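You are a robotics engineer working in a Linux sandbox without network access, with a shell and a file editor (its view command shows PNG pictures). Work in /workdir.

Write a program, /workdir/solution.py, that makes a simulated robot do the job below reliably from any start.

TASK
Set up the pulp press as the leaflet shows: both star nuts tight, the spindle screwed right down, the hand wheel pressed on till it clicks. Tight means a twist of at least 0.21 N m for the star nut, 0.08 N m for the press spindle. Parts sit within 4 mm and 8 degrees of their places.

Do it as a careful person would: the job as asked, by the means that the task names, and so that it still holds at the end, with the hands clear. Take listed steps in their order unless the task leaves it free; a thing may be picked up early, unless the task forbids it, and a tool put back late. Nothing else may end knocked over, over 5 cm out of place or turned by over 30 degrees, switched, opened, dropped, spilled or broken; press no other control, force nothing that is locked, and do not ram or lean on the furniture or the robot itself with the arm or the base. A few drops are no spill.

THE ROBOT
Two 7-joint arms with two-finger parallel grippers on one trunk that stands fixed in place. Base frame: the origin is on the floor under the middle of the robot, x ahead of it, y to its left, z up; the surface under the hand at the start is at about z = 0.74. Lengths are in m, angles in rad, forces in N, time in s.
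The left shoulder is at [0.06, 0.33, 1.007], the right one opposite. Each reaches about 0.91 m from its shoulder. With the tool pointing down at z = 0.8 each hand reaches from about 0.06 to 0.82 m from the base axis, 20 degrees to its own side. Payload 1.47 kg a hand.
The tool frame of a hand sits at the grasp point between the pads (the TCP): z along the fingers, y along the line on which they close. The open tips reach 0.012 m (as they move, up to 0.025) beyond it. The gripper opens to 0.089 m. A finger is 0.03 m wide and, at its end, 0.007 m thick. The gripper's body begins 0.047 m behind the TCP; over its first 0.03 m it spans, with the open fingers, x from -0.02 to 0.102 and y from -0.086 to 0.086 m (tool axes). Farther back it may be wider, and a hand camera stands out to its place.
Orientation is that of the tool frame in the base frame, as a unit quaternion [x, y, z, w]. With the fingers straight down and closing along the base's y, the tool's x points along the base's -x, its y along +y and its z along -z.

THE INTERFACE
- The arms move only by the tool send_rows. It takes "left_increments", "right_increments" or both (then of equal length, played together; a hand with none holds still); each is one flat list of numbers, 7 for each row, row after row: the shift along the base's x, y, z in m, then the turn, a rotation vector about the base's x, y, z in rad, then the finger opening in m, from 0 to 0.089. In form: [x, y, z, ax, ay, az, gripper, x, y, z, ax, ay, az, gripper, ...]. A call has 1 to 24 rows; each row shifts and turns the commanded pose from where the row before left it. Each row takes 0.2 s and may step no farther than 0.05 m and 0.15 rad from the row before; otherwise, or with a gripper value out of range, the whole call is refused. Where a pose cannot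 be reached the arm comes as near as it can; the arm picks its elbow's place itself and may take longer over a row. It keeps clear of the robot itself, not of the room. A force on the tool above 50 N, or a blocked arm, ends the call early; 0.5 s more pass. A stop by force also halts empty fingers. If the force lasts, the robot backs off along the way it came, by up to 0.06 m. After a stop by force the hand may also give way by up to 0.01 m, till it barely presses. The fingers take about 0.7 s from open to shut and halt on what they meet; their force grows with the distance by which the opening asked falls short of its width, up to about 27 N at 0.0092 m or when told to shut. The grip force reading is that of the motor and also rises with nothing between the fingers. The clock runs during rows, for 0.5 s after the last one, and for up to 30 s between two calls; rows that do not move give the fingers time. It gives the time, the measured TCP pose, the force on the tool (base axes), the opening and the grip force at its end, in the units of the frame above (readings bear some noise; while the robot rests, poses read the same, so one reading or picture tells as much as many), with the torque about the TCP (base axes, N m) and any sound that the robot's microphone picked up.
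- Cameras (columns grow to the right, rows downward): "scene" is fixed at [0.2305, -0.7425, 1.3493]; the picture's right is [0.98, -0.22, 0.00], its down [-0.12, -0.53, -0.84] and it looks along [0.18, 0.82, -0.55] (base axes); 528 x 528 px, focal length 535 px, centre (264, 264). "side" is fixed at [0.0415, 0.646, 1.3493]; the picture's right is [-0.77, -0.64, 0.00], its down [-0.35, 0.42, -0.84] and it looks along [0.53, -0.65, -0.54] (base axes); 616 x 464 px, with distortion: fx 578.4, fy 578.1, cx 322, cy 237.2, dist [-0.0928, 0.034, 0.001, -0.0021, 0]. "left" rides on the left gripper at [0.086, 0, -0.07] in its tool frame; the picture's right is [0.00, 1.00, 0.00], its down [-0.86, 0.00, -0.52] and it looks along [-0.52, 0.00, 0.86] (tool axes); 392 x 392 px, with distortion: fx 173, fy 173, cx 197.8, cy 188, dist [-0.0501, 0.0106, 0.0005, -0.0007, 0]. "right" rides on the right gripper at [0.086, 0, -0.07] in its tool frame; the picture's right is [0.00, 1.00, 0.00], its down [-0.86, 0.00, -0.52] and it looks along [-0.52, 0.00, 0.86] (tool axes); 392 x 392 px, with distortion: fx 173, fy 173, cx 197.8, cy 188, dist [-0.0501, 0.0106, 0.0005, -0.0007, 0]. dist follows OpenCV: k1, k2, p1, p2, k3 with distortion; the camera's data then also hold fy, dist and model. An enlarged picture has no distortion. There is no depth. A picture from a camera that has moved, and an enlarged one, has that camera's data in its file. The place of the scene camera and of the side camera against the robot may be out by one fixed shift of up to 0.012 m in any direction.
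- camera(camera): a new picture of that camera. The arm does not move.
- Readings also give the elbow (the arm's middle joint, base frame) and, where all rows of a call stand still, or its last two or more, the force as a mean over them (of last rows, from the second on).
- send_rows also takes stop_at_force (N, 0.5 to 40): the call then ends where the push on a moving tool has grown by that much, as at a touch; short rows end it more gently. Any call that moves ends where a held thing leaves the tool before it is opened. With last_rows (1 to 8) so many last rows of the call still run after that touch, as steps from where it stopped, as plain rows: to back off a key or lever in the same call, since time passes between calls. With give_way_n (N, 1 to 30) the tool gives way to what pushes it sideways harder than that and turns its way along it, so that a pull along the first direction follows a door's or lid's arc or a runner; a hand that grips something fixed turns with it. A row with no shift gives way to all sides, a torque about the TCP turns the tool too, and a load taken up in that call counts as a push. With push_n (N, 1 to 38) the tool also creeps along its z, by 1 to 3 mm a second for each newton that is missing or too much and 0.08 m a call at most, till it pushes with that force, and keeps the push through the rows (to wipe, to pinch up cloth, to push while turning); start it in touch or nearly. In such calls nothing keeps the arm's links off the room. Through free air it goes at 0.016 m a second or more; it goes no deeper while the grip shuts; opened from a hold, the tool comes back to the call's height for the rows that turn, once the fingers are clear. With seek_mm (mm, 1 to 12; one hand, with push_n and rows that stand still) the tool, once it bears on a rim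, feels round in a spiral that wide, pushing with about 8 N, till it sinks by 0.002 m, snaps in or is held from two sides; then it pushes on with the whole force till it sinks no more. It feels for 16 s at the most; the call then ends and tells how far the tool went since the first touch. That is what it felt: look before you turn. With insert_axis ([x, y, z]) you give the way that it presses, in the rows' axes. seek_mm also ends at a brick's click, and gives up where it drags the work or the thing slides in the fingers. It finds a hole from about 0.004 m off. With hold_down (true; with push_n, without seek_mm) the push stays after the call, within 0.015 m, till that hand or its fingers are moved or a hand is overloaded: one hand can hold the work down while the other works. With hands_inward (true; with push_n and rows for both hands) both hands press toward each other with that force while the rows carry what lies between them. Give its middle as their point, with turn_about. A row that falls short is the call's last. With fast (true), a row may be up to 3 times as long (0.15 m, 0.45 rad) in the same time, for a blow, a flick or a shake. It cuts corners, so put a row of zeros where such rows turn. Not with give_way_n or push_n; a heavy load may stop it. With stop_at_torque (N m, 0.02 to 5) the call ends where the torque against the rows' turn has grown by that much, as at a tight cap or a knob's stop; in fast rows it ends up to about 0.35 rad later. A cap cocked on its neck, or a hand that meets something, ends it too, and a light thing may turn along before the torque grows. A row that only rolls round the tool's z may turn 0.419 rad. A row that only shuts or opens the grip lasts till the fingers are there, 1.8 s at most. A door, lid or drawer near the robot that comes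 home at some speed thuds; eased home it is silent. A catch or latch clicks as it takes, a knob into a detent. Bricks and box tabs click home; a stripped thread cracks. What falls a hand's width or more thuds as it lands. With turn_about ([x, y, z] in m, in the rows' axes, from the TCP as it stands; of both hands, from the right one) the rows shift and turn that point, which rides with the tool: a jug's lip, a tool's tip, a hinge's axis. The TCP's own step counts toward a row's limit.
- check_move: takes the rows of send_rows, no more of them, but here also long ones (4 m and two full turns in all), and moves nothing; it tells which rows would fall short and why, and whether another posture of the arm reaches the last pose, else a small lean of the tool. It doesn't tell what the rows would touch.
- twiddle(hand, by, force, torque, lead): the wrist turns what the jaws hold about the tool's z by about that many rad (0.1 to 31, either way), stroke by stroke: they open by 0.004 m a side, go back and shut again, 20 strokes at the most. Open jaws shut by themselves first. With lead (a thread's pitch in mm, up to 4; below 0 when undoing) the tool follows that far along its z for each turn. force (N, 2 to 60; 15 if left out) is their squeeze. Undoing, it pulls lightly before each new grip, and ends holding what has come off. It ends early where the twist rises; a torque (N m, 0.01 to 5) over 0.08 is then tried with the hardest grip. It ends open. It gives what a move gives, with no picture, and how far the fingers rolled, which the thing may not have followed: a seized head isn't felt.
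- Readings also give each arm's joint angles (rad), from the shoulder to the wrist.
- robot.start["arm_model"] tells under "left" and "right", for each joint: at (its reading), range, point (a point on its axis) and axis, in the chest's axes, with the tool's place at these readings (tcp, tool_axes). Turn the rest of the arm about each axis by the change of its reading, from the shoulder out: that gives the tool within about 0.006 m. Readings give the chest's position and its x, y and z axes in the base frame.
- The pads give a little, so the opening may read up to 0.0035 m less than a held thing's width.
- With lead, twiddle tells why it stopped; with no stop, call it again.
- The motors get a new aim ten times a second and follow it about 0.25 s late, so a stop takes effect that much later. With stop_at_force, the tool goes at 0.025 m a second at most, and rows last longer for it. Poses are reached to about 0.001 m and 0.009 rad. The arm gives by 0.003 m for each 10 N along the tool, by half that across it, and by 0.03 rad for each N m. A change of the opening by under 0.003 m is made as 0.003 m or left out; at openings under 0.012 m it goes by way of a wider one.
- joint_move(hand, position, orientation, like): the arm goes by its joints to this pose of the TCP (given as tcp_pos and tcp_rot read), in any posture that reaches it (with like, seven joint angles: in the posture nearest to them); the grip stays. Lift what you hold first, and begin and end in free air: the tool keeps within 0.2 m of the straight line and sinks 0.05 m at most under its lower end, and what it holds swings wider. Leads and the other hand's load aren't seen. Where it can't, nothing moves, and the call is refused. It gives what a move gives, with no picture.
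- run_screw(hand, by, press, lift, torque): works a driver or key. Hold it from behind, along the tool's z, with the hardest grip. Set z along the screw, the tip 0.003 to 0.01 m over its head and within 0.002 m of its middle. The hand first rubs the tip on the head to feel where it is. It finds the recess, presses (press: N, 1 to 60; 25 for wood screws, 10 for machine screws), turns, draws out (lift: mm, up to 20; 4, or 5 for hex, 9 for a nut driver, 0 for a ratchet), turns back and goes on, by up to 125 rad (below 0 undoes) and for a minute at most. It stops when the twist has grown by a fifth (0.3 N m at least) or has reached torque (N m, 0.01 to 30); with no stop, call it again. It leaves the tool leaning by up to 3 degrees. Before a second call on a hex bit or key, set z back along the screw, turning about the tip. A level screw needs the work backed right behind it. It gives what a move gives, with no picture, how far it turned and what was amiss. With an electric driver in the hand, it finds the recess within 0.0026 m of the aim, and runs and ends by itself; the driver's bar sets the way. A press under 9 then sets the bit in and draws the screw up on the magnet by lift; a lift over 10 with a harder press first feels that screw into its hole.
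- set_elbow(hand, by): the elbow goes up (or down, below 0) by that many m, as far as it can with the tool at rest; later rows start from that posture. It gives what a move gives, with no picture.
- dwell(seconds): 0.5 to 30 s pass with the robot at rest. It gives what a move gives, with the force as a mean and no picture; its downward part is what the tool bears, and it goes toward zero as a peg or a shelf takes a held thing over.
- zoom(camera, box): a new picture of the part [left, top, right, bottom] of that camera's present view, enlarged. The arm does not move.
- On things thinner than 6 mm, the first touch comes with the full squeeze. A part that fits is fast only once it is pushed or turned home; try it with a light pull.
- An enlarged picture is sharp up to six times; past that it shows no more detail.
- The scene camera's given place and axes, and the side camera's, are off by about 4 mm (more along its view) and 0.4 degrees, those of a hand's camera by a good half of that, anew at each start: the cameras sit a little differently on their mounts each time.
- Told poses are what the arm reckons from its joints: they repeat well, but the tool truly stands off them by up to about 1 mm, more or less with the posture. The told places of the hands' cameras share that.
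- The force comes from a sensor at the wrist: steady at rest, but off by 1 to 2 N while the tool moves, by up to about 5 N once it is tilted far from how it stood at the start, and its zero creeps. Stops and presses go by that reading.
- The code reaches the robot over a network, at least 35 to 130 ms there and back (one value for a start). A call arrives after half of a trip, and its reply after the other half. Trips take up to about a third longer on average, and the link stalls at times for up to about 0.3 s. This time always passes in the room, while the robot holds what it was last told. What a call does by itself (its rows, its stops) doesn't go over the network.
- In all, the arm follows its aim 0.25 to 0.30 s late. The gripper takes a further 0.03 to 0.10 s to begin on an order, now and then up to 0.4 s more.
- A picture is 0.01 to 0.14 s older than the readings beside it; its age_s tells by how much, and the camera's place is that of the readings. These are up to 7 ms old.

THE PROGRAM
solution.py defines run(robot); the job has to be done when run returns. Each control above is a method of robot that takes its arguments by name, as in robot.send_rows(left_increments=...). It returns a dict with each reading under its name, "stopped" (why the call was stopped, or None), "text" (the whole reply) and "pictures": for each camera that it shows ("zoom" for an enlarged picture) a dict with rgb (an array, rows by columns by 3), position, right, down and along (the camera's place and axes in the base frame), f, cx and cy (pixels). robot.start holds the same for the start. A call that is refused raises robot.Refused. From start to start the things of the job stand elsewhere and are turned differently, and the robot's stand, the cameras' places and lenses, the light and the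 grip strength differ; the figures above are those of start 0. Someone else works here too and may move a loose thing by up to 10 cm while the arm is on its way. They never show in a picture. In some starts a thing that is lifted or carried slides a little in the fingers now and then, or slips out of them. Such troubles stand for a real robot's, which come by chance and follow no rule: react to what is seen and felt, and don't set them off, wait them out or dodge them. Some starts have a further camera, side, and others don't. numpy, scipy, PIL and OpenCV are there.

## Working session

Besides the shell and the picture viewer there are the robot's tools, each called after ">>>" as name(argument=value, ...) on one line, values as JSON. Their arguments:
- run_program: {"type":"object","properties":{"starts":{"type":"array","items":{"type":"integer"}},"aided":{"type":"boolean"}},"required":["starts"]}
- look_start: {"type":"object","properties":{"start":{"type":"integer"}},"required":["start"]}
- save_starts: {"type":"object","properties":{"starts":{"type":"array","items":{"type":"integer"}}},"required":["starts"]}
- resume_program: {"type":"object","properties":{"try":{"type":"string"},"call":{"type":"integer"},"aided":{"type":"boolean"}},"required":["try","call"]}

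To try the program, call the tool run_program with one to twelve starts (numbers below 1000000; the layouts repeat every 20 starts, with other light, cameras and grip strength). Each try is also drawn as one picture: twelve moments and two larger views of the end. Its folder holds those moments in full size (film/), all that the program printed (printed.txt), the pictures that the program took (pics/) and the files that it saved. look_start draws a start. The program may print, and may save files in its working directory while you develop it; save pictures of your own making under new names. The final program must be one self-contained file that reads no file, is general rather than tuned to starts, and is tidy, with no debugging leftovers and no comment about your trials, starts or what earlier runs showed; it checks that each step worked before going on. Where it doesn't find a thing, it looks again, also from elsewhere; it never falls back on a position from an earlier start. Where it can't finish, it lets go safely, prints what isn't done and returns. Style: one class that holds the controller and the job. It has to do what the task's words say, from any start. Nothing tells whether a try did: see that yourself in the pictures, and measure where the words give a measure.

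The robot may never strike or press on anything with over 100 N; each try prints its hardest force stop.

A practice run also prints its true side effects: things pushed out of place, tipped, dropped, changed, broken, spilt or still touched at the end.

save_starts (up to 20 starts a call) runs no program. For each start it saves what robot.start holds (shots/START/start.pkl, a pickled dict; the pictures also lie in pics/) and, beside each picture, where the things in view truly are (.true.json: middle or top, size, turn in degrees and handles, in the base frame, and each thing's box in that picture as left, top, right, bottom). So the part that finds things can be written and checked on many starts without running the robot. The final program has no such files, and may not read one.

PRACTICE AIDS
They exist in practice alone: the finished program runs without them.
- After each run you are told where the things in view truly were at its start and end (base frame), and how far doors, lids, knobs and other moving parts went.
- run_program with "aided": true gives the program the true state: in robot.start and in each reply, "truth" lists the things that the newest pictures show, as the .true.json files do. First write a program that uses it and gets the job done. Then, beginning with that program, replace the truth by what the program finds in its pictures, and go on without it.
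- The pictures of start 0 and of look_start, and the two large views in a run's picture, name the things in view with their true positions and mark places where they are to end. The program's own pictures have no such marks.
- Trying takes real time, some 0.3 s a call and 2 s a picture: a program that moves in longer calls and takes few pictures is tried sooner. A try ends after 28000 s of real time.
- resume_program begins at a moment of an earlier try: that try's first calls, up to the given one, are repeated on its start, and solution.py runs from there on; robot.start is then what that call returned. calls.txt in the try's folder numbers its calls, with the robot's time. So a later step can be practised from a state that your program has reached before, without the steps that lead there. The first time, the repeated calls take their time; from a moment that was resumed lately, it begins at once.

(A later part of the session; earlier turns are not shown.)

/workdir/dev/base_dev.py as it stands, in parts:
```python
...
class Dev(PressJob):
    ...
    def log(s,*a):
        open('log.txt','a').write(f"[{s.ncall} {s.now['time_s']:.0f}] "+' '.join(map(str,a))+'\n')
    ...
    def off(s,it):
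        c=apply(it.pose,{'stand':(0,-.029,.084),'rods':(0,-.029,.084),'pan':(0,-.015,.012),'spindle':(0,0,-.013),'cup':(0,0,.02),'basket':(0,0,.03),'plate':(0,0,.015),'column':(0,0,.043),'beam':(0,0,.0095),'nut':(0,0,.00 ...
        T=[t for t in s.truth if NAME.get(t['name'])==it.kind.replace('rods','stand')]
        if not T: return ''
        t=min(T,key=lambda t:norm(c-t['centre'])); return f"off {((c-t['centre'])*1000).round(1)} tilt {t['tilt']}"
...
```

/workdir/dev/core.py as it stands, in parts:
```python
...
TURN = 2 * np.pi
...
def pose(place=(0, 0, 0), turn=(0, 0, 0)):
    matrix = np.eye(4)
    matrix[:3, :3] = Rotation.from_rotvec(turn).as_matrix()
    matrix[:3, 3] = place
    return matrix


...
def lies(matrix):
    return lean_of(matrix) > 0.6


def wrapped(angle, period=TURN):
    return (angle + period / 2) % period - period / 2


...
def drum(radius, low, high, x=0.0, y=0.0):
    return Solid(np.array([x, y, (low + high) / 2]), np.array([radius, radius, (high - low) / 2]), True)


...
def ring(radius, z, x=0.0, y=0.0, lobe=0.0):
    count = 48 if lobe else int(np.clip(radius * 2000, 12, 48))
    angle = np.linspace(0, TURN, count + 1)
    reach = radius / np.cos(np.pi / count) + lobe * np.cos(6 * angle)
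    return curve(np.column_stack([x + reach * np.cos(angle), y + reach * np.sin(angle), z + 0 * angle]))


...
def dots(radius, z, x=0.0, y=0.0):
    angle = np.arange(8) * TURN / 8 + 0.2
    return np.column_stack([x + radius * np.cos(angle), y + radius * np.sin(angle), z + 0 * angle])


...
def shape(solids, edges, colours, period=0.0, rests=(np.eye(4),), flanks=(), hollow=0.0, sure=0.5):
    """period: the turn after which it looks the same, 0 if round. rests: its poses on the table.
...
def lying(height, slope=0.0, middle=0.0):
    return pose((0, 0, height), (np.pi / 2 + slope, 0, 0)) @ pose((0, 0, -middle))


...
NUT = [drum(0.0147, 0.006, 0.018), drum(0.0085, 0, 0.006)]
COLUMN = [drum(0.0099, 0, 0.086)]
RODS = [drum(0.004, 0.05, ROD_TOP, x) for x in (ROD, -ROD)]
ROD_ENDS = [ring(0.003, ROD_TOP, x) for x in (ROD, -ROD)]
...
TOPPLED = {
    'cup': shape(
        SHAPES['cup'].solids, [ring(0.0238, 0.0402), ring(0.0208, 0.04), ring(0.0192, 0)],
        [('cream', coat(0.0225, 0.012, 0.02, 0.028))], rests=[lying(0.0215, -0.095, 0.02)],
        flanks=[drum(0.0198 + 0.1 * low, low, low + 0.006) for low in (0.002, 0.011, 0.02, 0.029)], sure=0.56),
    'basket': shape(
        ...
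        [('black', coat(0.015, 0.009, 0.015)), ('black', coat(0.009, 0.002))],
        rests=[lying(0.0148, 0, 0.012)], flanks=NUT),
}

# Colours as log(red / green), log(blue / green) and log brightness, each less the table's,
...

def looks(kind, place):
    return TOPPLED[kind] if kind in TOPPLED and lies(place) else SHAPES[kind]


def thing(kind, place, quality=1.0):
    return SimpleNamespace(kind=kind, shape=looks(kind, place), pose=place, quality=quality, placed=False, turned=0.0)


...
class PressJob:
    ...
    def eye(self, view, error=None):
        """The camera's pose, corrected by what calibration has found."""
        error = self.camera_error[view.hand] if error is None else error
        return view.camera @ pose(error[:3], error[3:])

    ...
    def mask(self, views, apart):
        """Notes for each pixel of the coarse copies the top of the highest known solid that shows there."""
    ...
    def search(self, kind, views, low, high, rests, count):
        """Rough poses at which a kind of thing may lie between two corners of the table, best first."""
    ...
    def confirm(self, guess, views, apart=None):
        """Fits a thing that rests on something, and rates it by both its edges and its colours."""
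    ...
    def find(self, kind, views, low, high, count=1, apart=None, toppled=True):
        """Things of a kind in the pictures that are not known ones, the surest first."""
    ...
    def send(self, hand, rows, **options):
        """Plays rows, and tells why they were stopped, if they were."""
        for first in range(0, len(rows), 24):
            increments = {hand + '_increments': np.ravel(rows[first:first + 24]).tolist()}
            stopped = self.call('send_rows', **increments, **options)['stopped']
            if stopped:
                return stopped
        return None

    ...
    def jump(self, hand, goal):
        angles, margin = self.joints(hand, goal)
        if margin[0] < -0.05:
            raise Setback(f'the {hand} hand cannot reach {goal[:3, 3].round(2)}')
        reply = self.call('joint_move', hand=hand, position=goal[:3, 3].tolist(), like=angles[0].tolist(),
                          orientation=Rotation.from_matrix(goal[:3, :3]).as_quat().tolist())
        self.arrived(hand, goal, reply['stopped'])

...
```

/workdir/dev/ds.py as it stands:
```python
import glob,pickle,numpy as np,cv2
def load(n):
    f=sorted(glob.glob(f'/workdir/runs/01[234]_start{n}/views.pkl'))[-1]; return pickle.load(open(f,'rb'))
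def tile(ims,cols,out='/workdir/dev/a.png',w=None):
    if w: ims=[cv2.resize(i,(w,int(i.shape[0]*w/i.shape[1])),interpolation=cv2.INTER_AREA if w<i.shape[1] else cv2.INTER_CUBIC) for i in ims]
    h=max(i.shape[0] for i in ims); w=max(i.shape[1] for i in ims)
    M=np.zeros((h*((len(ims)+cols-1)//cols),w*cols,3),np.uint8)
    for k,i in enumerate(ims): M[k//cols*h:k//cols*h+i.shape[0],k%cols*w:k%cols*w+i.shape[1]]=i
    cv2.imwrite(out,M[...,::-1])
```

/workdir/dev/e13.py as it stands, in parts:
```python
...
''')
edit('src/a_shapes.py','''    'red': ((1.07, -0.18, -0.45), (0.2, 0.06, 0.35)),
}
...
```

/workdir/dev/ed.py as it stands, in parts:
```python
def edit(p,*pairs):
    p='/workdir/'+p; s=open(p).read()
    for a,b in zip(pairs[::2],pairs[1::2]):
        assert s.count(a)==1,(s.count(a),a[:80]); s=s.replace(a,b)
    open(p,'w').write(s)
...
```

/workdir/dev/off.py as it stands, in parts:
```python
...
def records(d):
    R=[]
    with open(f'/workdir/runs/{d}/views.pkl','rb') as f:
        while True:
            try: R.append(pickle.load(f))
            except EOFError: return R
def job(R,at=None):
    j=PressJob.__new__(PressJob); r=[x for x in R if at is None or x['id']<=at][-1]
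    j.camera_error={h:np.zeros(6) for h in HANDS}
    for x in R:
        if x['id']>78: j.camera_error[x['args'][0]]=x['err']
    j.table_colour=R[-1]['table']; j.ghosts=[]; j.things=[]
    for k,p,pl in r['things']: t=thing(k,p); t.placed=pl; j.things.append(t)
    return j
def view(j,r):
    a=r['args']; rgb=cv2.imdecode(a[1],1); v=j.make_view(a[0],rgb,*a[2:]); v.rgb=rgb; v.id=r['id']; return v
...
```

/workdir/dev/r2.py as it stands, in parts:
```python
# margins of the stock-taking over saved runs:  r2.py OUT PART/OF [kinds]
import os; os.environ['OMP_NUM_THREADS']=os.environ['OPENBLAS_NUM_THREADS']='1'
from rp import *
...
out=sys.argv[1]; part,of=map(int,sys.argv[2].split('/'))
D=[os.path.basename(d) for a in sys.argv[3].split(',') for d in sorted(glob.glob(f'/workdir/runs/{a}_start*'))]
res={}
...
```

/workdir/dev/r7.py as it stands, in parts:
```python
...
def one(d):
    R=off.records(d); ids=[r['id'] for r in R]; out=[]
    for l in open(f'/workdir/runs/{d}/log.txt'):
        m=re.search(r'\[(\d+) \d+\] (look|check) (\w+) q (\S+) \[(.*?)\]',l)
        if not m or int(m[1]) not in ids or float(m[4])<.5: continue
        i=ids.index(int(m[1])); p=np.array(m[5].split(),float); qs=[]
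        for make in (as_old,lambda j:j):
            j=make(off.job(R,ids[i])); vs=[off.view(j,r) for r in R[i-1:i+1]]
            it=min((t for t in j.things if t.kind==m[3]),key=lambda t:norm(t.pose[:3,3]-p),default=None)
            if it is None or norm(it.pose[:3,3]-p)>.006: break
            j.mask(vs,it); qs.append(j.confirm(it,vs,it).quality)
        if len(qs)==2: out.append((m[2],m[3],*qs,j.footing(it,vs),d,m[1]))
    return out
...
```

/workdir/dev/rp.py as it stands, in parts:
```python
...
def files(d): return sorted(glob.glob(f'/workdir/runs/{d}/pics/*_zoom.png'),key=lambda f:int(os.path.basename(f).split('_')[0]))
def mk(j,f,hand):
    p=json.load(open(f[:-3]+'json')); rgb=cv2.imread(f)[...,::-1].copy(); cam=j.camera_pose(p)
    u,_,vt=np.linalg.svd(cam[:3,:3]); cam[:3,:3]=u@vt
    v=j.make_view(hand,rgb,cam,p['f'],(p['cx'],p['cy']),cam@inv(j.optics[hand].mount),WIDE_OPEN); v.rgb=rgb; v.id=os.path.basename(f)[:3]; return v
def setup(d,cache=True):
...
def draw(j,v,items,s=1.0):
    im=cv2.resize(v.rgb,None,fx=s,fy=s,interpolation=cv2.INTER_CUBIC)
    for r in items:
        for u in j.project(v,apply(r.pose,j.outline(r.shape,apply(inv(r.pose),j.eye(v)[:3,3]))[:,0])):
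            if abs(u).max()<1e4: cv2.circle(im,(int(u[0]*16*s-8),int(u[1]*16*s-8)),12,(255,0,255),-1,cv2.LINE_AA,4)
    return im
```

>>> run_program(starts=[139,132,137,134,130,126,121,133])

```text
start 139: the program ran to its end; ended at 1075 s after 666 calls; force stops 0; side effects: none; picture: runs/037_start139/film.png
truly, at the start (base frame, m): press stand middle [0.382, 0.113, 0.824], turned -95.0 degrees; catch cup middle [0.229, 0.371, 0.76], turned -105.0 degrees; spouted pan middle [0.469, 0.29, 0.752], turned -100.0 degrees; pulp basket middle [0.334, 0.363, 0.77], turned -88.0 degrees; pressing plate middle [0.238, 0.268, 0.755], turned -96.0 degrees; press column middle [0.513, -0.074, 0.793], turned -105.0 degrees; press column middle [0.455, -0.058, 0.793], turned -105.0 degrees; press beam middle [0.24, 0.065, 0.749], turned -85.0 degrees; star nut middle [0.319, -0.017, 0.749], turned 87.0 degrees; star nut middle [0.254, -0.068, 0.749], turned -18.0 degrees; press spindle middle [0.369, -0.115, 0.752], turned 44.0 degrees; hand wheel middle [0.412, -0.163, 0.748], turned -95.0 degrees; peg board middle [0.455, -0.058, 0.76], turned -105.0 degrees; beet shot bottle middle [0.49, -0.245, 0.78], turned -75.0 degrees; ginger shot bottle middle [0.41, -0.245, 0.78], turned -85.0 degrees; kale shot bottle middle [0.33, -0.245, 0.78], turned -95.0 degrees
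truly, at the end (base frame, m): press stand middle [0.382, 0.113, 0.824], turned -95.0 degrees; catch cup middle [0.325, 0.118, 0.765], turned 99.0 degrees; spouted pan middle [0.397, 0.113, 0.802], turned -96.0 degrees; pulp basket middle [0.412, 0.111, 0.824], turned -65.0 degrees; pressing plate middle [0.41, 0.112, 0.849], turned -144.0 degrees; press column middle [0.404, 0.039, 0.833], turned 11.0 degrees; press column middle [0.418, 0.183, 0.833], turned 40.0 degrees; press beam middle [0.412, 0.11, 0.885], turned 85.0 degrees; star nut middle [0.418, 0.183, 0.901], turned -62.0 degrees; star nut middle [0.404, 0.038, 0.901], turned 64.0 degrees; press spindle middle [0.412, 0.11, 0.898], turned -155.0 degrees; hand wheel middle [0.412, 0.11, 0.927], turned -40.0 degrees; carrot shot bottle middle [0.33, -0.32, 0.78], turned -100.0 degrees; shot rack middle [0.42, -0.48, 0.757], turned -90.0 degrees; pear shot bottle middle [0.41, -0.32, 0.78], turned -90.0 degrees; kale shot bottle middle [0.33, -0.245, 0.78], turned -95.0 degrees
The press is set up.

start 132: the program ran to its end; ended at 1140 s after 719 calls; force stops 0; side effects: none; picture: runs/037_start132/film.png
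truly, at the start (base frame, m): press stand middle [0.408, -0.005, 0.824], turned -90.0 degrees; catch cup middle [0.235, 0.256, 0.76], turned -92.0 degrees; spouted pan middle [0.541, 0.188, 0.752], turned -50.0 degrees; pulp basket middle [0.355, 0.22, 0.77], turned -90.0 degrees; pressing plate middle [0.25, 0.16, 0.755], turned -93.0 degrees; press column middle [0.546, -0.176, 0.793], turned -99.0 degrees; press column middle [0.487, -0.167, 0.793], turned -99.0 degrees; press beam middle [0.249, -0.002, 0.749], turned -87.0 degrees; star nut middle [0.312, -0.16, 0.749], turned 96.0 degrees; star nut middle [0.341, -0.264, 0.749], turned 67.0 degrees; press spindle middle [0.395, -0.192, 0.753], turned -125.0 degrees; hand wheel middle [0.232, -0.252, 0.748], turned 87.0 degrees; peg board middle [0.487, -0.167, 0.76], turned -99.0 degrees; ginger shot bottle middle [0.41, -0.345, 0.78], turned -85.0 degrees; beet shot bottle middle [0.49, -0.345, 0.78], turned -75.0 degrees; kale shot bottle middle [0.33, -0.345, 0.78], turned -95.0 degrees
truly, at the end (base frame, m): press stand middle [0.408, -0.006, 0.824], turned -90.0 degrees; catch cup middle [0.35, -0.005, 0.765], turned 149.0 degrees; spouted pan middle [0.423, -0.006, 0.802], turned -92.0 degrees; pulp basket middle [0.437, -0.006, 0.824], turned 134.0 degrees; pressing plate middle [0.438, -0.006, 0.849], turned 175.0 degrees; press column middle [0.437, 0.067, 0.833], turned -149.0 degrees; press column middle [0.438, -0.079, 0.833], turned 30.0 degrees; press beam middle [0.437, -0.005, 0.885], turned -90.0 degrees; star nut middle [0.437, 0.068, 0.901], turned 7.0 degrees; star nut middle [0.438, -0.078, 0.901], turned 38.0 degrees; press spindle middle [0.437, -0.005, 0.898], turned -166.0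 degrees; hand wheel middle [0.437, -0.005, 0.927], turned 13.0 degrees; carrot shot bottle middle [0.33, -0.42, 0.78], turned -100.0 degrees; kale shot bottle middle [0.33, -0.345, 0.78], turned -95.0 degrees; pear shot bottle middle [0.41, -0.42, 0.78], turned -90.0 degrees; ginger shot bottle middle [0.41, -0.345, 0.78], turned -85.0 degrees
plate: the left hand does not hold the part
The press is set up.

start 137: the program ran to its end; ended at 1049 s after 642 calls; force stops 0; side effects: none; picture: runs/037_start137/film.png
truly, at the start (base frame, m): press stand middle [0.447, 0.139, 0.824], turned 21.0 degrees; catch cup middle [0.261, 0.372, 0.76], turned -87.0 degrees; spouted pan middle [0.541, 0.371, 0.752], turned 115.0 degrees; pulp basket middle [0.362, 0.322, 0.77], turned 19.0 degrees; pressing plate middle [0.246, 0.273, 0.755], turned -102.0 degrees; press column middle [0.541, -0.029, 0.793], turned -63.0 degrees; press column middle [0.487, -0.056, 0.793], turned -63.0 degrees; press beam middle [0.247, 0.094, 0.749], turned 106.0 degrees; star nut middle [0.327, -0.08, 0.749], turned 166.0 degrees; star nut middle [0.229, -0.098, 0.749], turned 74.0 degrees; press spindle middle [0.458, -0.092, 0.762], turned 172.0 degrees; hand wheel middle [0.345, -0.164, 0.748], turned 92.0 degrees; peg board middle [0.487, -0.056, 0.76], turned -63.0 degrees; beet shot bottle middle [0.49, -0.245, 0.78], turned -75.0 degrees; ginger shot bottle middle [0.41, -0.245, 0.78], turned -85.0 degrees; kale shot bottle middle [0.33, -0.245, 0.78], turned -95.0 degrees
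truly, at the end (base frame, m): press stand middle [0.447, 0.139, 0.824], turned 21.0 degrees; catch cup middle [0.467, 0.087, 0.765], turned 38.0 degrees; spouted pan middle [0.442, 0.153, 0.802], turned 20.0 degrees; pulp basket middle [0.437, 0.166, 0.824], turned 41.0 degrees; pressing plate middle [0.437, 0.166, 0.849], turned -156.0 degrees; press column middle [0.368, 0.141, 0.833], turned 79.0 degrees; press column middle [0.504, 0.192, 0.833], turned 95.0 degrees; press beam middle [0.437, 0.166, 0.885], turned -159.0 degrees; star nut middle [0.368, 0.141, 0.901], turned -123.0 degrees; star nut middle [0.504, 0.193, 0.901], turned 74.0 degrees; press spindle middle [0.437, 0.166, 0.898], turned -109.0 degrees; hand wheel middle [0.437, 0.166, 0.927], turned 38.0 degrees; carrot shot bottle middle [0.33, -0.32, 0.78], turned -100.0 degrees; shot rack middle [0.42, -0.48, 0.757], turned -90.0 degrees; pear shot bottle middle [0.41, -0.32, 0.78], turned -90.0 degrees; kale shot bottle middle [0.33, -0.245, 0.78], turned -95.0 degrees
The press is set up.

start 134: the program ran to its end; ended at 1086 s after 685 calls; force stops 0; side effects: none; picture: runs/037_start134/film.png
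truly, at the start (base frame, m): press stand middle [0.495, 0.104, 0.824], turned -176.0 degrees; catch cup middle [0.278, 0.353, 0.76], turned -92.0 degrees; spouted pan middle [0.574, 0.319, 0.752], turned 104.0 degrees; pulp basket middle [0.427, 0.281, 0.77], turned -111.0 degrees; pressing plate middle [0.3, 0.255, 0.755], turned -89.0 degrees; press column middle [0.616, -0.111, 0.793], turned -110.0 degrees; press column middle [0.56, -0.09, 0.793], turned -110.0 degrees; press beam middle [0.299, 0.096, 0.749], turned -98.0 degrees; star nut middle [0.378, -0.055, 0.749], turned 92.0 degrees; star nut middle [0.277, -0.115, 0.749], turned -26.0 degrees; press spindle middle [0.431, -0.121, 0.752], turned 28.0 degrees; hand wheel middle [0.402, -0.158, 0.748], turned -59.0 degrees; kale shot bottle middle [0.38, -0.245, 0.78], turned -95.0 degrees; ginger shot bottle middle [0.46, -0.245, 0.78], turned -85.0 degrees; peg board middle [0.56, -0.09, 0.76], turned -110.0 degrees; beet shot bottle middle [0.54, -0.245, 0.78], turned -75.0 degrees
truly, at the end (base frame, m): press stand middle [0.495, 0.103, 0.824], turned -176.0 degrees; catch cup middle [0.49, 0.16, 0.765], turned 2.0 degrees; spouted pan middle [0.496, 0.089, 0.802], turned -174.0 degrees; pulp basket middle [0.499, 0.074, 0.824], turned -165.0 degrees; pressing plate middle [0.499, 0.075, 0.849], turned -39.0 degrees; press column middle [0.57, 0.08, 0.833], turned -109.0 degrees; press column middle [0.424, 0.069, 0.833], turned -121.0 degrees; press beam middle [0.497, 0.074, 0.885], turned 4.0 degrees; star nut middle [0.57, 0.08, 0.901], turned 165.0 degrees; star nut middle [0.424, 0.069, 0.901], turned -48.0 degrees; press spindle middle [0.497, 0.074, 0.898], turned -165.0 degrees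; hand wheel middle [0.497, 0.074, 0.927], turned 141.0 degrees; carrot shot bottle middle [0.38, -0.32, 0.78], turned -100.0 degrees; shot rack middle [0.47, -0.48, 0.757], turned -90.0 degrees; kale shot bottle middle [0.38, -0.245, 0.78], turned -95.0 degrees; pear shot bottle middle [0.46, -0.32, 0.78], turned -90.0 degrees
The press is set up.

start 130: the program ran to its end; ended at 1192 s after 730 calls; force stops 0; side effects: none; picture: runs/037_start130/film.png
truly, at the start (base frame, m): press stand middle [0.436, 0.043, 0.824], turned 8.0 degrees; catch cup middle [0.591, 0.115, 0.76], turned 89.0 degrees; spouted pan middle [0.472, 0.235, 0.752], turned -169.0 degrees; pulp basket middle [0.355, 0.22, 0.77], turned -90.0 degrees; pressing plate middle [0.245, 0.149, 0.755], turned 176.0 degrees; press column middle [0.525, -0.145, 0.793], turned -90.0 degrees; press column middle [0.465, -0.145, 0.793], turned -90.0 degrees; press beam middle [0.238, -0.024, 0.749], turned -77.0 degrees; star nut middle [0.329, -0.112, 0.749], turned -177.0 degrees; star nut middle [0.321, -0.194, 0.749], turned 162.0 degrees; press spindle middle [0.5, -0.077, 0.752], turned 59.0 degrees; hand wheel middle [0.463, -0.259, 0.748], turned 100.0 degrees; peg board middle [0.465, -0.145, 0.76], turned -90.0 degrees; ginger shot bottle middle [0.41, -0.345, 0.78], turned -85.0 degrees; beet shot bottle middle [0.49, -0.345, 0.78], turned -75.0 degrees; kale shot bottle middle [0.33, -0.345, 0.78], turned -95.0 degrees
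truly, at the end (base frame, m): press stand middle [0.436, 0.043, 0.824], turned 8.0 degrees; catch cup middle [0.444, -0.014, 0.765], turned -38.0 degrees; spouted pan middle [0.434, 0.057, 0.802], turned 7.0 degrees; pulp basket middle [0.432, 0.071, 0.824], turned 8.0 degrees; pressing plate middle [0.431, 0.072, 0.849], turned -179.0 degrees; press column middle [0.36, 0.062, 0.833], turned -67.0 degrees; press column middle [0.504, 0.082, 0.833], turned -112.0 degrees; press beam middle [0.433, 0.071, 0.885], turned 8.0 degrees; star nut middle [0.36, 0.062, 0.901], turned 17.0 degrees; star nut middle [0.504, 0.081, 0.901], turned 105.0 degrees; press spindle middle [0.433, 0.071, 0.898], turned -62.0 degrees; hand wheel middle [0.433, 0.071, 0.927], turned -12.0 degrees; carrot shot bottle middle [0.33, -0.42, 0.78], turned -100.0 degrees; kale shot bottle middle [0.33, -0.345, 0.78], turned -95.0 degrees; pear shot bottle middle [0.41, -0.42, 0.78], turned -90.0 degrees; ginger shot bottle middle [0.41, -0.345, 0.78], turned -85.0 degrees
pan: the pan does not sit in the fingers as it should
The press is set up.

start 126: the program ran to its end; ended at 1009 s after 689 calls; force stops 0; side effects: none; picture: runs/037_start126/film.png
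truly, at the start (base frame, m): press stand middle [0.686, 0.025, 0.824], turned -160.0 degrees; catch cup middle [0.465, 0.265, 0.76], turned -98.0 degrees; spouted pan middle [0.744, 0.235, 0.752], turned 61.0 degrees; pulp basket middle [0.574, 0.25, 0.77], turned -106.0 degrees; pressing plate middle [0.507, 0.082, 0.755], turned -88.0 degrees; press column middle [0.742, -0.164, 0.793], turned -76.0 degrees; press column middle [0.684, -0.178, 0.793], turned -76.0 degrees; press beam middle [0.422, -0.023, 0.749], turned -97.0 degrees; star nut middle [0.532, -0.145, 0.749], turned 112.0 degrees; star nut middle [0.471, -0.203, 0.749], turned 156.0 degrees; press spindle middle [0.61, -0.212, 0.762], turned 64.0 degrees; hand wheel middle [0.55, -0.225, 0.748], turned 90.0 degrees; kale shot bottle middle [0.53, -0.345, 0.78], turned -95.0 degrees; ginger shot bottle middle [0.61, -0.345, 0.78], turned -85.0 degrees; carrot shot bottle middle [0.53, -0.42, 0.78], turned -100.0 degrees; pear shot bottle middle [0.61, -0.42, 0.78], turned -90.0 degrees
truly, at the end (base frame, m): press stand middle [0.685, 0.026, 0.824], turned -160.0 degrees; catch cup middle [0.666, 0.079, 0.765], turned 57.0 degrees; spouted pan middle [0.69, 0.013, 0.802], turned -159.0 degrees; pulp basket middle [0.696, -0.002, 0.824], turned 168.0 degrees; pressing plate middle [0.697, -0.001, 0.849], turned -144.0 degrees; press column middle [0.764, 0.023, 0.833], turned -71.0 degrees; press column middle [0.627, -0.026, 0.833], turned -56.0 degrees; press beam middle [0.695, -0.002, 0.885], turned 20.0 degrees; star nut middle [0.532, -0.145, 0.749], turned 112.0 degrees; star nut middle [0.627, -0.026, 0.901], turned -69.0 degrees; press spindle middle [0.609, -0.212, 0.762], turned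 64.0 degrees; hand wheel middle [0.55, -0.225, 0.748], turned 90.0 degrees; carrot shot bottle middle [0.53, -0.42, 0.78], turned -100.0 degrees; kale shot bottle middle [0.53, -0.345, 0.78], turned -95.0 degrees
nut: the right hand did not get there (stopped in row 5 (right hand): the held thing left the tool; the commanded pose is now the measured one)
nut: the nut does not sit as it should
nut: the nut does not sit as it should
nut: the nut does not sit as it should
nut: the nut does not sit as it should
nut: the nut does not sit as it should
nut: the nut does not sit as it should
nut: the nut does not sit as it should
nut: the nut does not sit as it should
nut: the nut does not sit as it should
Not done: nut, nut, spindle, wheel

start 121: the program ran to its end; ended at 1164 s after 701 calls; force stops 0; side effects: none; picture: runs/037_start121/film.png
truly, at the start (base frame, m): press stand middle [0.436, 0.072, 0.824], turned -90.0 degrees; catch cup middle [0.259, 0.294, 0.76], turned -167.0 degrees; spouted pan middle [0.525, 0.266, 0.752], turned 33.0 degrees; pulp basket middle [0.357, 0.276, 0.77], turned -82.0 degrees; pressing plate middle [0.249, 0.204, 0.755], turned -72.0 degrees; press column middle [0.554, -0.07, 0.793], turned -72.0 degrees; press column middle [0.497, -0.088, 0.793], turned -72.0 degrees; press beam middle [0.261, 0.028, 0.749], turned -100.0 degrees; star nut middle [0.342, -0.117, 0.749], turned 87.0 degrees; star nut middle [0.263, -0.103, 0.749], turned 96.0 degrees; press spindle middle [0.424, -0.034, 0.752], turned 75.0 degrees; hand wheel middle [0.452, -0.217, 0.748], turned -29.0 degrees; ginger shot bottle middle [0.41, -0.295, 0.78], turned -85.0 degrees; beet shot bottle middle [0.49, -0.295, 0.78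], turned -75.0 degrees; peg board middle [0.497, -0.088, 0.76], turned -72.0 degrees; kale shot bottle middle [0.33, -0.295, 0.78], turned -95.0 degrees
truly, at the end (base frame, m): press stand middle [0.436, 0.072, 0.824], turned -90.0 degrees; catch cup middle [0.379, 0.072, 0.765], turned 28.0 degrees; spouted pan middle [0.451, 0.071, 0.802], turned -90.0 degrees; pulp basket middle [0.466, 0.071, 0.824], turned -51.0 degrees; pressing plate middle [0.465, 0.071, 0.849], turned -100.0 degrees; press column middle [0.465, -0.001, 0.833], turned -13.0 degrees; press column middle [0.465, 0.145, 0.833], turned -71.0 degrees; press beam middle [0.466, 0.072, 0.885], turned -90.0 degrees; star nut middle [0.466, -0.001, 0.901], turned -172.0 degrees; star nut middle [0.465, 0.145, 0.901], turned 129.0 degrees; press spindle middle [0.466, 0.072, 0.898], turned -58.0 degrees; hand wheel middle [0.466, 0.072, 0.927], turned 2.0 degrees; carrot shot bottle middle [0.33, -0.37, 0.78], turned -100.0 degrees; kale shot bottle middle [0.33, -0.295, 0.78], turned -95.0 degrees; pear shot bottle middle [0.41, -0.37, 0.78], turned -90.0 degrees; shot rack middle [0.42, -0.53, 0.757], turned -90.0 degrees
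The press is set up.

start 133: the program ran to its end; ended at 1154 s after 725 calls; force stops 0; side effects: none; picture: runs/037_start133/film.png
truly, at the start (base frame, m): press stand middle [0.441, -0.035, 0.824], turned -90.0 degrees; catch cup middle [0.31, 0.206, 0.76], turned -68.0 degrees; spouted pan middle [0.564, 0.168, 0.752], turned 155.0 degrees; pulp basket middle [0.632, -0.013, 0.77], turned -86.0 degrees; pressing plate middle [0.289, 0.097, 0.755], turned -89.0 degrees; press column middle [0.577, -0.206, 0.793], turned -84.0 degrees; press column middle [0.518, -0.212, 0.793], turned -84.0 degrees; press beam middle [0.287, -0.102, 0.749], turned -92.0 degrees; star nut middle [0.347, -0.18, 0.749], turned -170.0 degrees; star nut middle [0.301, -0.244, 0.749], turned -145.0 degrees; press spindle middle [0.473, -0.154, 0.752], turned 116.0 degrees; hand wheel middle [0.407, -0.31, 0.748], turned 68.0 degrees; ginger shot bottle middle [0.46, -0.395, 0.78], turned -85.0 degrees; beet shot bottle middle [0.54, -0.395, 0.78], turned -75.0 degrees; pear shot bottle middle [0.46, -0.47, 0.78], turned -90.0 degrees; kale shot bottle middle [0.38, -0.395, 0.78], turned -95.0 degrees
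truly, at the end (base frame, m): press stand middle [0.441, -0.035, 0.824], turned -90.0 degrees; catch cup middle [0.384, -0.035, 0.765], turned 143.0 degrees; spouted pan middle [0.456, -0.035, 0.802], turned -90.0 degrees; pulp basket middle [0.471, -0.034, 0.824], turned 66.0 degrees; pressing plate middle [0.471, -0.035, 0.849], turned -178.0 degrees; press column middle [0.469, 0.038, 0.833], turned -60.0 degrees; press column middle [0.47, -0.108, 0.833], turned -129.0 degrees; press beam middle [0.471, -0.035, 0.885], turned 90.0 degrees; star nut middle [0.471, -0.108, 0.901], turned -21.0 degrees; star nut middle [0.47, 0.038, 0.901], turned -111.0 degrees; press spindle middle [0.471, -0.035, 0.898], turned 61.0 degrees; hand wheel middle [0.471, -0.035, 0.927], turned -52.0 degrees; carrot shot bottle middle [0.38, -0.47, 0.78], turned -100.0 degrees; kale shot bottle middle [0.38, -0.395, 0.78], turned -95.0 degrees; pear shot bottle middle [0.46, -0.47, 0.78], turned -90.0 degrees; ginger shot bottle middle [0.46, -0.395, 0.78], turned -85.0 degrees
pan: the left hand did not get there (stopped in row 10 (left hand): the held thing left the tool; the commanded pose is now the measured one)
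pan: the pan has moved
The press is set up.
```

```bash
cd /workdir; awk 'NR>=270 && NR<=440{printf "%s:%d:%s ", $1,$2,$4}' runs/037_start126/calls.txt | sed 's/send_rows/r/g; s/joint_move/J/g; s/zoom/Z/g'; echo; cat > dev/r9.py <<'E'
from rp import *
from ds import tile
d=sys.argv[1]; a,b=map(int,sys.argv[2:4]); ims=[]
for f in files(d):
    n=int(os.path.basename(f).split('_')[0])
    if a<=n<=b:
        im=cv2.resize(cv2.imread(f)[...,::-1],(200,200),interpolation=cv2.INTER_AREA); cv2.putText(im,str(n),(3,14),0,.5,(255,255,0),2); ims.append(im)
tile(ims[:28],7); print(len(ims))
E
cd dev && python r9.py 037_start126 345 520
```

```text
270:440:r 271:440:r 272:441:r 273:441:Z 274:442:Z 275:443:r 276:444:r 277:445:r 278:450:r 279:455:r 280:456:r 281:458:r 282:459:r 283:459:Z 284:460:r 285:463:J 286:465:r 287:465:r 288:466:Z 289:467:r 290:469:J 291:472:J 292:474:r 293:475:r 294:475:Z 295:477:r 296:480:r 297:480:r 298:482:r 299:484:r 300:486:r 301:491:r 302:492:r 303:494:J 304:495:r 305:496:r 306:497:Z 307:497:Z 308:498:r 309:499:r 310:500:r 311:502:r 312:508:r 313:510:r 314:511:r 315:512:r 316:514:r 317:515:r 318:515:Z 319:516:r 320:519:J 321:520:r 322:521:r 323:521:Z 324:524:r 325:527:J 326:530:J 327:531:r 328:533:r 329:533:Z 330:534:r 331:537:r 332:538:r 333:540:r 334:541:r 335:543:r 336:544:r 337:545:J 338:547:r 339:548:r 340:548:Z 341:549:r 342:553:J 343:553:r 344:554:r 345:554:Z 346:555:r 347:561:J 348:562:r 349:563:r 350:563:Z 351:567:J 352:568:r 353:569:r 354:569:Z 355:573:J 356:574:r 357:575:r 358:575:Z 359:576:r 360:580:J 361:581:r 362:582:r 363:582:Z 364:585:r 365:588:J 366:589:r 367:590:r 368:590:Z 369:592:r 370:594:r 371:595:r 372:597:r 373:599:r 374:600:r 375:604:r 376:605:r 377:605:r 378:606:Z 379:606:Z 380:607:r 381:608:r 382:610:r 383:611:r 384:612:r 385:612:Z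 386:613:r 387:617:J 388:618:r 389:619:r 390:619:Z 391:621:r 392:624:J 393:625:r 394:626:r 395:626:Z 396:627:r 397:631:J 398:632:r 399:633:r 400:633:Z 401:635:r 402:638:J 403:639:r 404:640:r 405:640:Z 406:641:r 407:644:r 408:645:r 409:647:r 410:648:r 411:649:r 412:650:r 413:651:r 414:652:r 415:652:Z 416:652:Z 417:654:r 418:654:r 419:656:r 420:657:r 421:659:r 422:659:Z 423:661:r 424:665:J 425:666:r 426:667:r 427:667:Z 428:669:r 429:675:J 430:675:r 431:676:r 432:676:Z 433:677:r 434:681:J 435:682:r 436:683:r 437:683:Z 438:685:r 439:686:J 440:688:r 
31
```

View /workdir/dev/a.png

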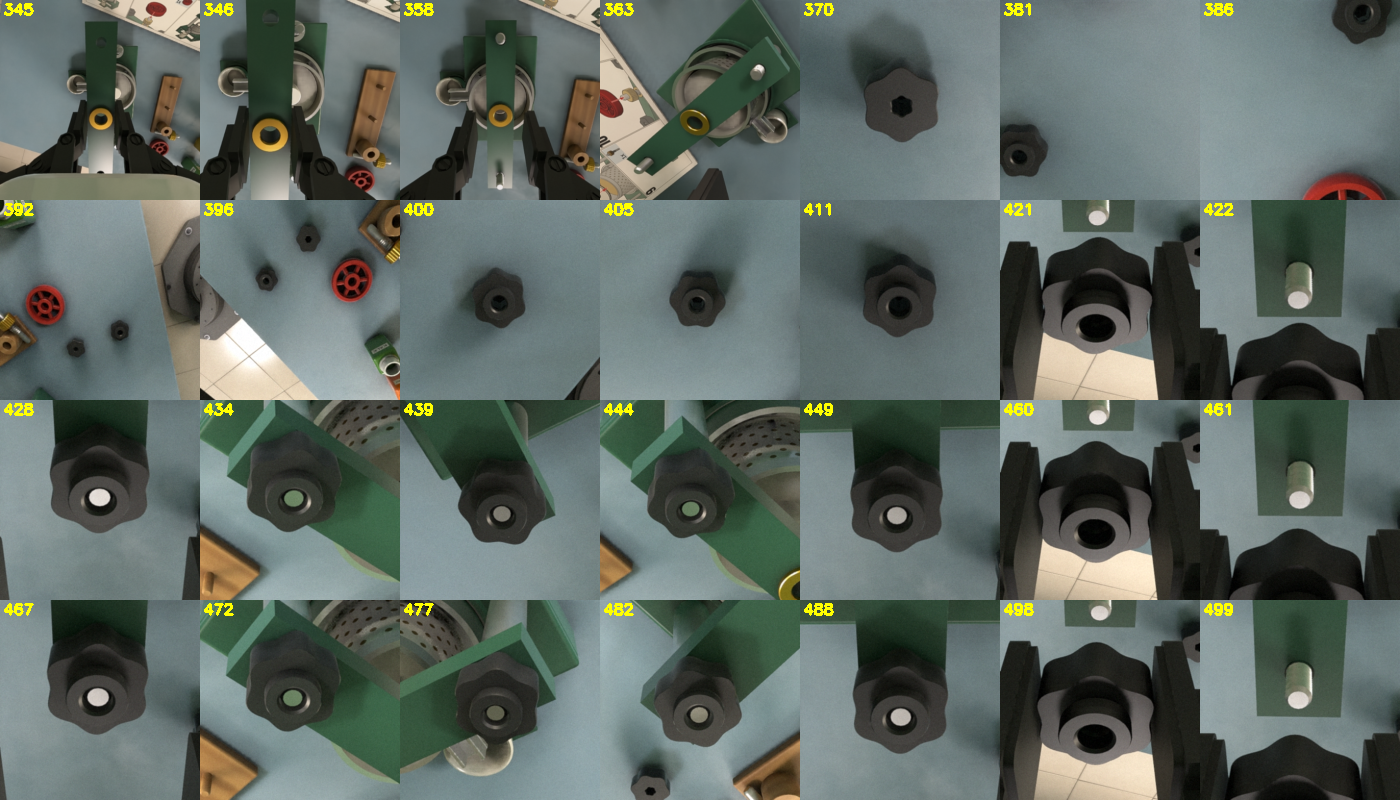

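```bash
cd /workdir/dev && cat topple.py; cat > e14.py <<'E'
from ed import *
edit('src/a_shapes.py','''def wrapped(angle''','''def overturned(matrix):
    return matrix[2, 2] < 0 and not lies(matrix)


def wrapped(angle''',
'''        rests=[lying(0.0148, 0, 0.012)], flanks=NUT),
}
''','''        rests=[lying(0.0148, 0, 0.012), NUT_FLIP], flanks=NUT),
}
OVERTURNED_NUT = shape(
    NUT, [ring(0.0148, 0.006, lobe=0.0011), ring(0.0085, 0), ring(0.0042, 0)],
    [('black', dots(0.0065, 0)), ('black', dots(0.0115, 0.006))], TURN / 6)
''',
'''COLUMN = [drum(0.0099, 0, 0.086)]
''','''NUT_FLIP = pose((0, 0, 0.018), (np.pi, 0, 0))
COLUMN = [drum(0.0099, 0, 0.086)]
''')
import glob
f=[p[9:] for p in glob.glob('/workdir/src/*.py') if 'def looks(' in open(p).read()][0]
edit(f,'''def looks(kind, place):
''','''def looks(kind, place):
    if kind == 'nut' and overturned(place):
        return OVERTURNED_NUT
''')
E
python e14.py && cd .. && cat src/a_shapes.py src/b0_head.py src/b_vision.py src/c_arm.py src/d_job.py > dev/core.py && cd dev && cat > r10.py <<'E'
import os; os.environ['OMP_NUM_THREADS']=os.environ['OPENBLAS_NUM_THREADS']='1'
from rp import *
import off
from ds import tile
def both(j,vs,mid,span):
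    out={}
    j.mask(vs,None)
    for name,rest in (('up',np.eye(4)),('flip',NUT_FLIP),('lie',TOPPLED['nut'].rests[0])):
        g=j.search('nut',vs,mid-span,mid+span,[rest],2); c=[j.confirm(x,vs) for x in g]
        out[name]=max(c,key=lambda t:t.quality,default=thing('nut',rest,0))
    return out
d='037_start126'; j,vs,F=setup(d); by={int(os.path.basename(f).split('_')[0]):f for f in F}; ims=[]
v=[mk(j,by[n],'right') for n in (400,405)]; print(j.find('nut',v,np.array([.3,-.3]),np.array([.6,-.1]))[0].pose[:3])
mid=j.find('nut',v,np.array([.3,-.3]),np.array([.6,-.1]))[0].pose[:2,3]
for ns in ((381,386),(392,396),(400,405),(411,)):
    v=[mk(j,by[n],'right') for n in ns]; o=both(j,v,mid,.012); print('flipped',ns,{k:round(float(t.quality),2) for k,t in o.items()})
    if ns[0]>=400: ims+=[draw(j,x,[o['flip']]) for x in v]
tile(ims,3,w=380)
for d in [os.path.basename(x) for a in('024','025','030','032','033') for x in sorted(glob.glob(f'/workdir/runs/{a}_start*'))]:
    L=[re.search(r'\[(\d+) \d+\] look nut q (\S+) \[(.*?)\].* tilt (\d+)',l) for l in open(f'/workdir/runs/{d}/log.txt')]; L=[m for m in L if m]
    if not L: continue
    Rr=off.records(d); ids=[r['id'] for r in Rr]
    for m in L:
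        i=ids.index(int(m[1])); jj=off.job(Rr,ids[i]); jj.things=[t for t in jj.things if t.kind!='nut']; p=np.array(m[3].split(),float)
        if p[2]>.77: continue
        o=both(jj,[off.view(jj,r) for r in Rr[i-1:i+1]],p[:2],.02); print(d,'tilt',m[4],{k:round(float(t.quality),2) for k,t in o.items()})
E
python r10.py
```

```text
def topple(j,kind,lean=1.3):
    item=[t for t in j.things if t.kind==kind and not t.placed][0]
    for a in range(3):
        try:
            if a: j.inspect(item)
            seats=j.free_seats(item,pose(turn=(lean,0,0)))
            plan=j.plan(item,j.upright_grasps(item,(0,.3,-.3,.45,-.45,.6,-.6,.75,-.75)),HOLDS[kind].width,seats,.05)
            if not plan: j.log('no topple plan',kind); return
            j.pick(item,plan); j.set_down(item,plan,plan.seat); j.log('TOPPLED',kind,item.pose[:3,3]); return item
        except Setback: j.recover()

_place=Dev.place
def place(s,step):
    if not s.skip and step.kind in TOPPLED and step.seat[0]>=0:
        it=[t for t in s.things if t.kind==step.kind and not t.placed][0]; home=it.pose
        s.keep()
        if topple(s,step.kind): it.pose=spin(0,(*it.pose[:2,3]+(.03,-.03),TABLE)); it.shape=SHAPES[it.kind]
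    return _place(s,step)
Dev.place=place
[[ 0.974  0.226  0.     0.454]
 [ 0.226 -0.974 -0.    -0.147]
 [ 0.     0.    -1.     0.758]]
flipped (381, 386) {'up': 0.63, 'flip': 0.84, 'lie': 0.49}
flipped (392, 396) {'up': 0.64, 'flip': 0.77, 'lie': 0.44}
flipped (400, 405) {'up': 0.58, 'flip': 0.85, 'lie': 0.47}
flipped (411,) {'up': 0.65, 'flip': 0.9, 'lie': 0.54}
024_start13 tilt 90 {'up': 0.4, 'flip': 0.39, 'lie': 0.67}
024_start13 tilt 90 {'up': 0.5, 'flip': 0.48, 'lie': 0.61}
024_start13 tilt 90 {'up': 0.34, 'flip': 0.36, 'lie': 0.74}
024_start13 tilt 0 {'up': 0.9, 'flip': 0.57, 'lie': 0.37}
024_start14 tilt 90 {'up': 0.41, 'flip': 0.41, 'lie': 0.73}
024_start14 tilt 90 {'up': 0.47, 'flip': 0.46, 'lie': 0.74}
024_start14 tilt 90 {'up': 0.32, 'flip': 0.32, 'lie': 0.7}
024_start14 tilt 0 {'up': 0.92, 'flip': 0.56, 'lie': 0.34}
024_start15 tilt 0 {'up': 0.0, 'flip': 0.0, 'lie': 0.0}
024_start15 tilt 0 {'up': 0.88, 'flip': 0.57, 'lie': 0.43}
024_start15 tilt 0 {'up': 0.9, 'flip': 0.56, 'lie': 0.4}
024_start16 tilt 90 {'up': 0.31, 'flip': 0.33, 'lie': 0.66}
024_start16 tilt 90 {'up': 0.42, 'flip': 0.43, 'lie': 0.68}
024_start16 tilt 90 {'up': 0.38, 'flip': 0.38, 'lie': 0.68}
024_start16 tilt 0 {'up': 0.92, 'flip': 0.48, 'lie': 0.31}
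024_start17 tilt 90 {'up': 0.43, 'flip': 0.41, 'lie': 0.67}
024_start17 tilt 90 {'up': 0.5, 'flip': 0.47, 'lie': 0.69}
024_start17 tilt 90 {'up': 0.27, 'flip': 0.34, 'lie': 0.7}
024_start17 tilt 0 {'up': 0.86, 'flip': 0.51, 'lie': 0.34}
024_start18 tilt 0 {'up': 0.91, 'flip': 0.54, 'lie': 0.33}
024_start18 tilt 0 {'up': 0.8, 'flip': 0.52, 'lie': 0.41}
024_start18 tilt 0 {'up': 0.91, 'flip': 0.54, 'lie': 0.33}
025_start31 tilt 0 {'up': 0.0, 'flip': 0.0, 'lie': 0.0}
025_start31 tilt 0 {'up': 0.87, 'flip': 0.53, 'lie': 0.33}
025_start31 tilt 0 {'up': 0.93, 'flip': 0.53, 'lie': 0.4}
030_start57 tilt 0 {'up': 0.0, 'flip': 0.0, 'lie': 0.0}
030_start57 tilt 0 {'up': 0.82, 'flip': 0.55, 'lie': 0.39}
030_start57 tilt 0 {'up': 0.9, 'flip': 0.48, 'lie': 0.32}
```

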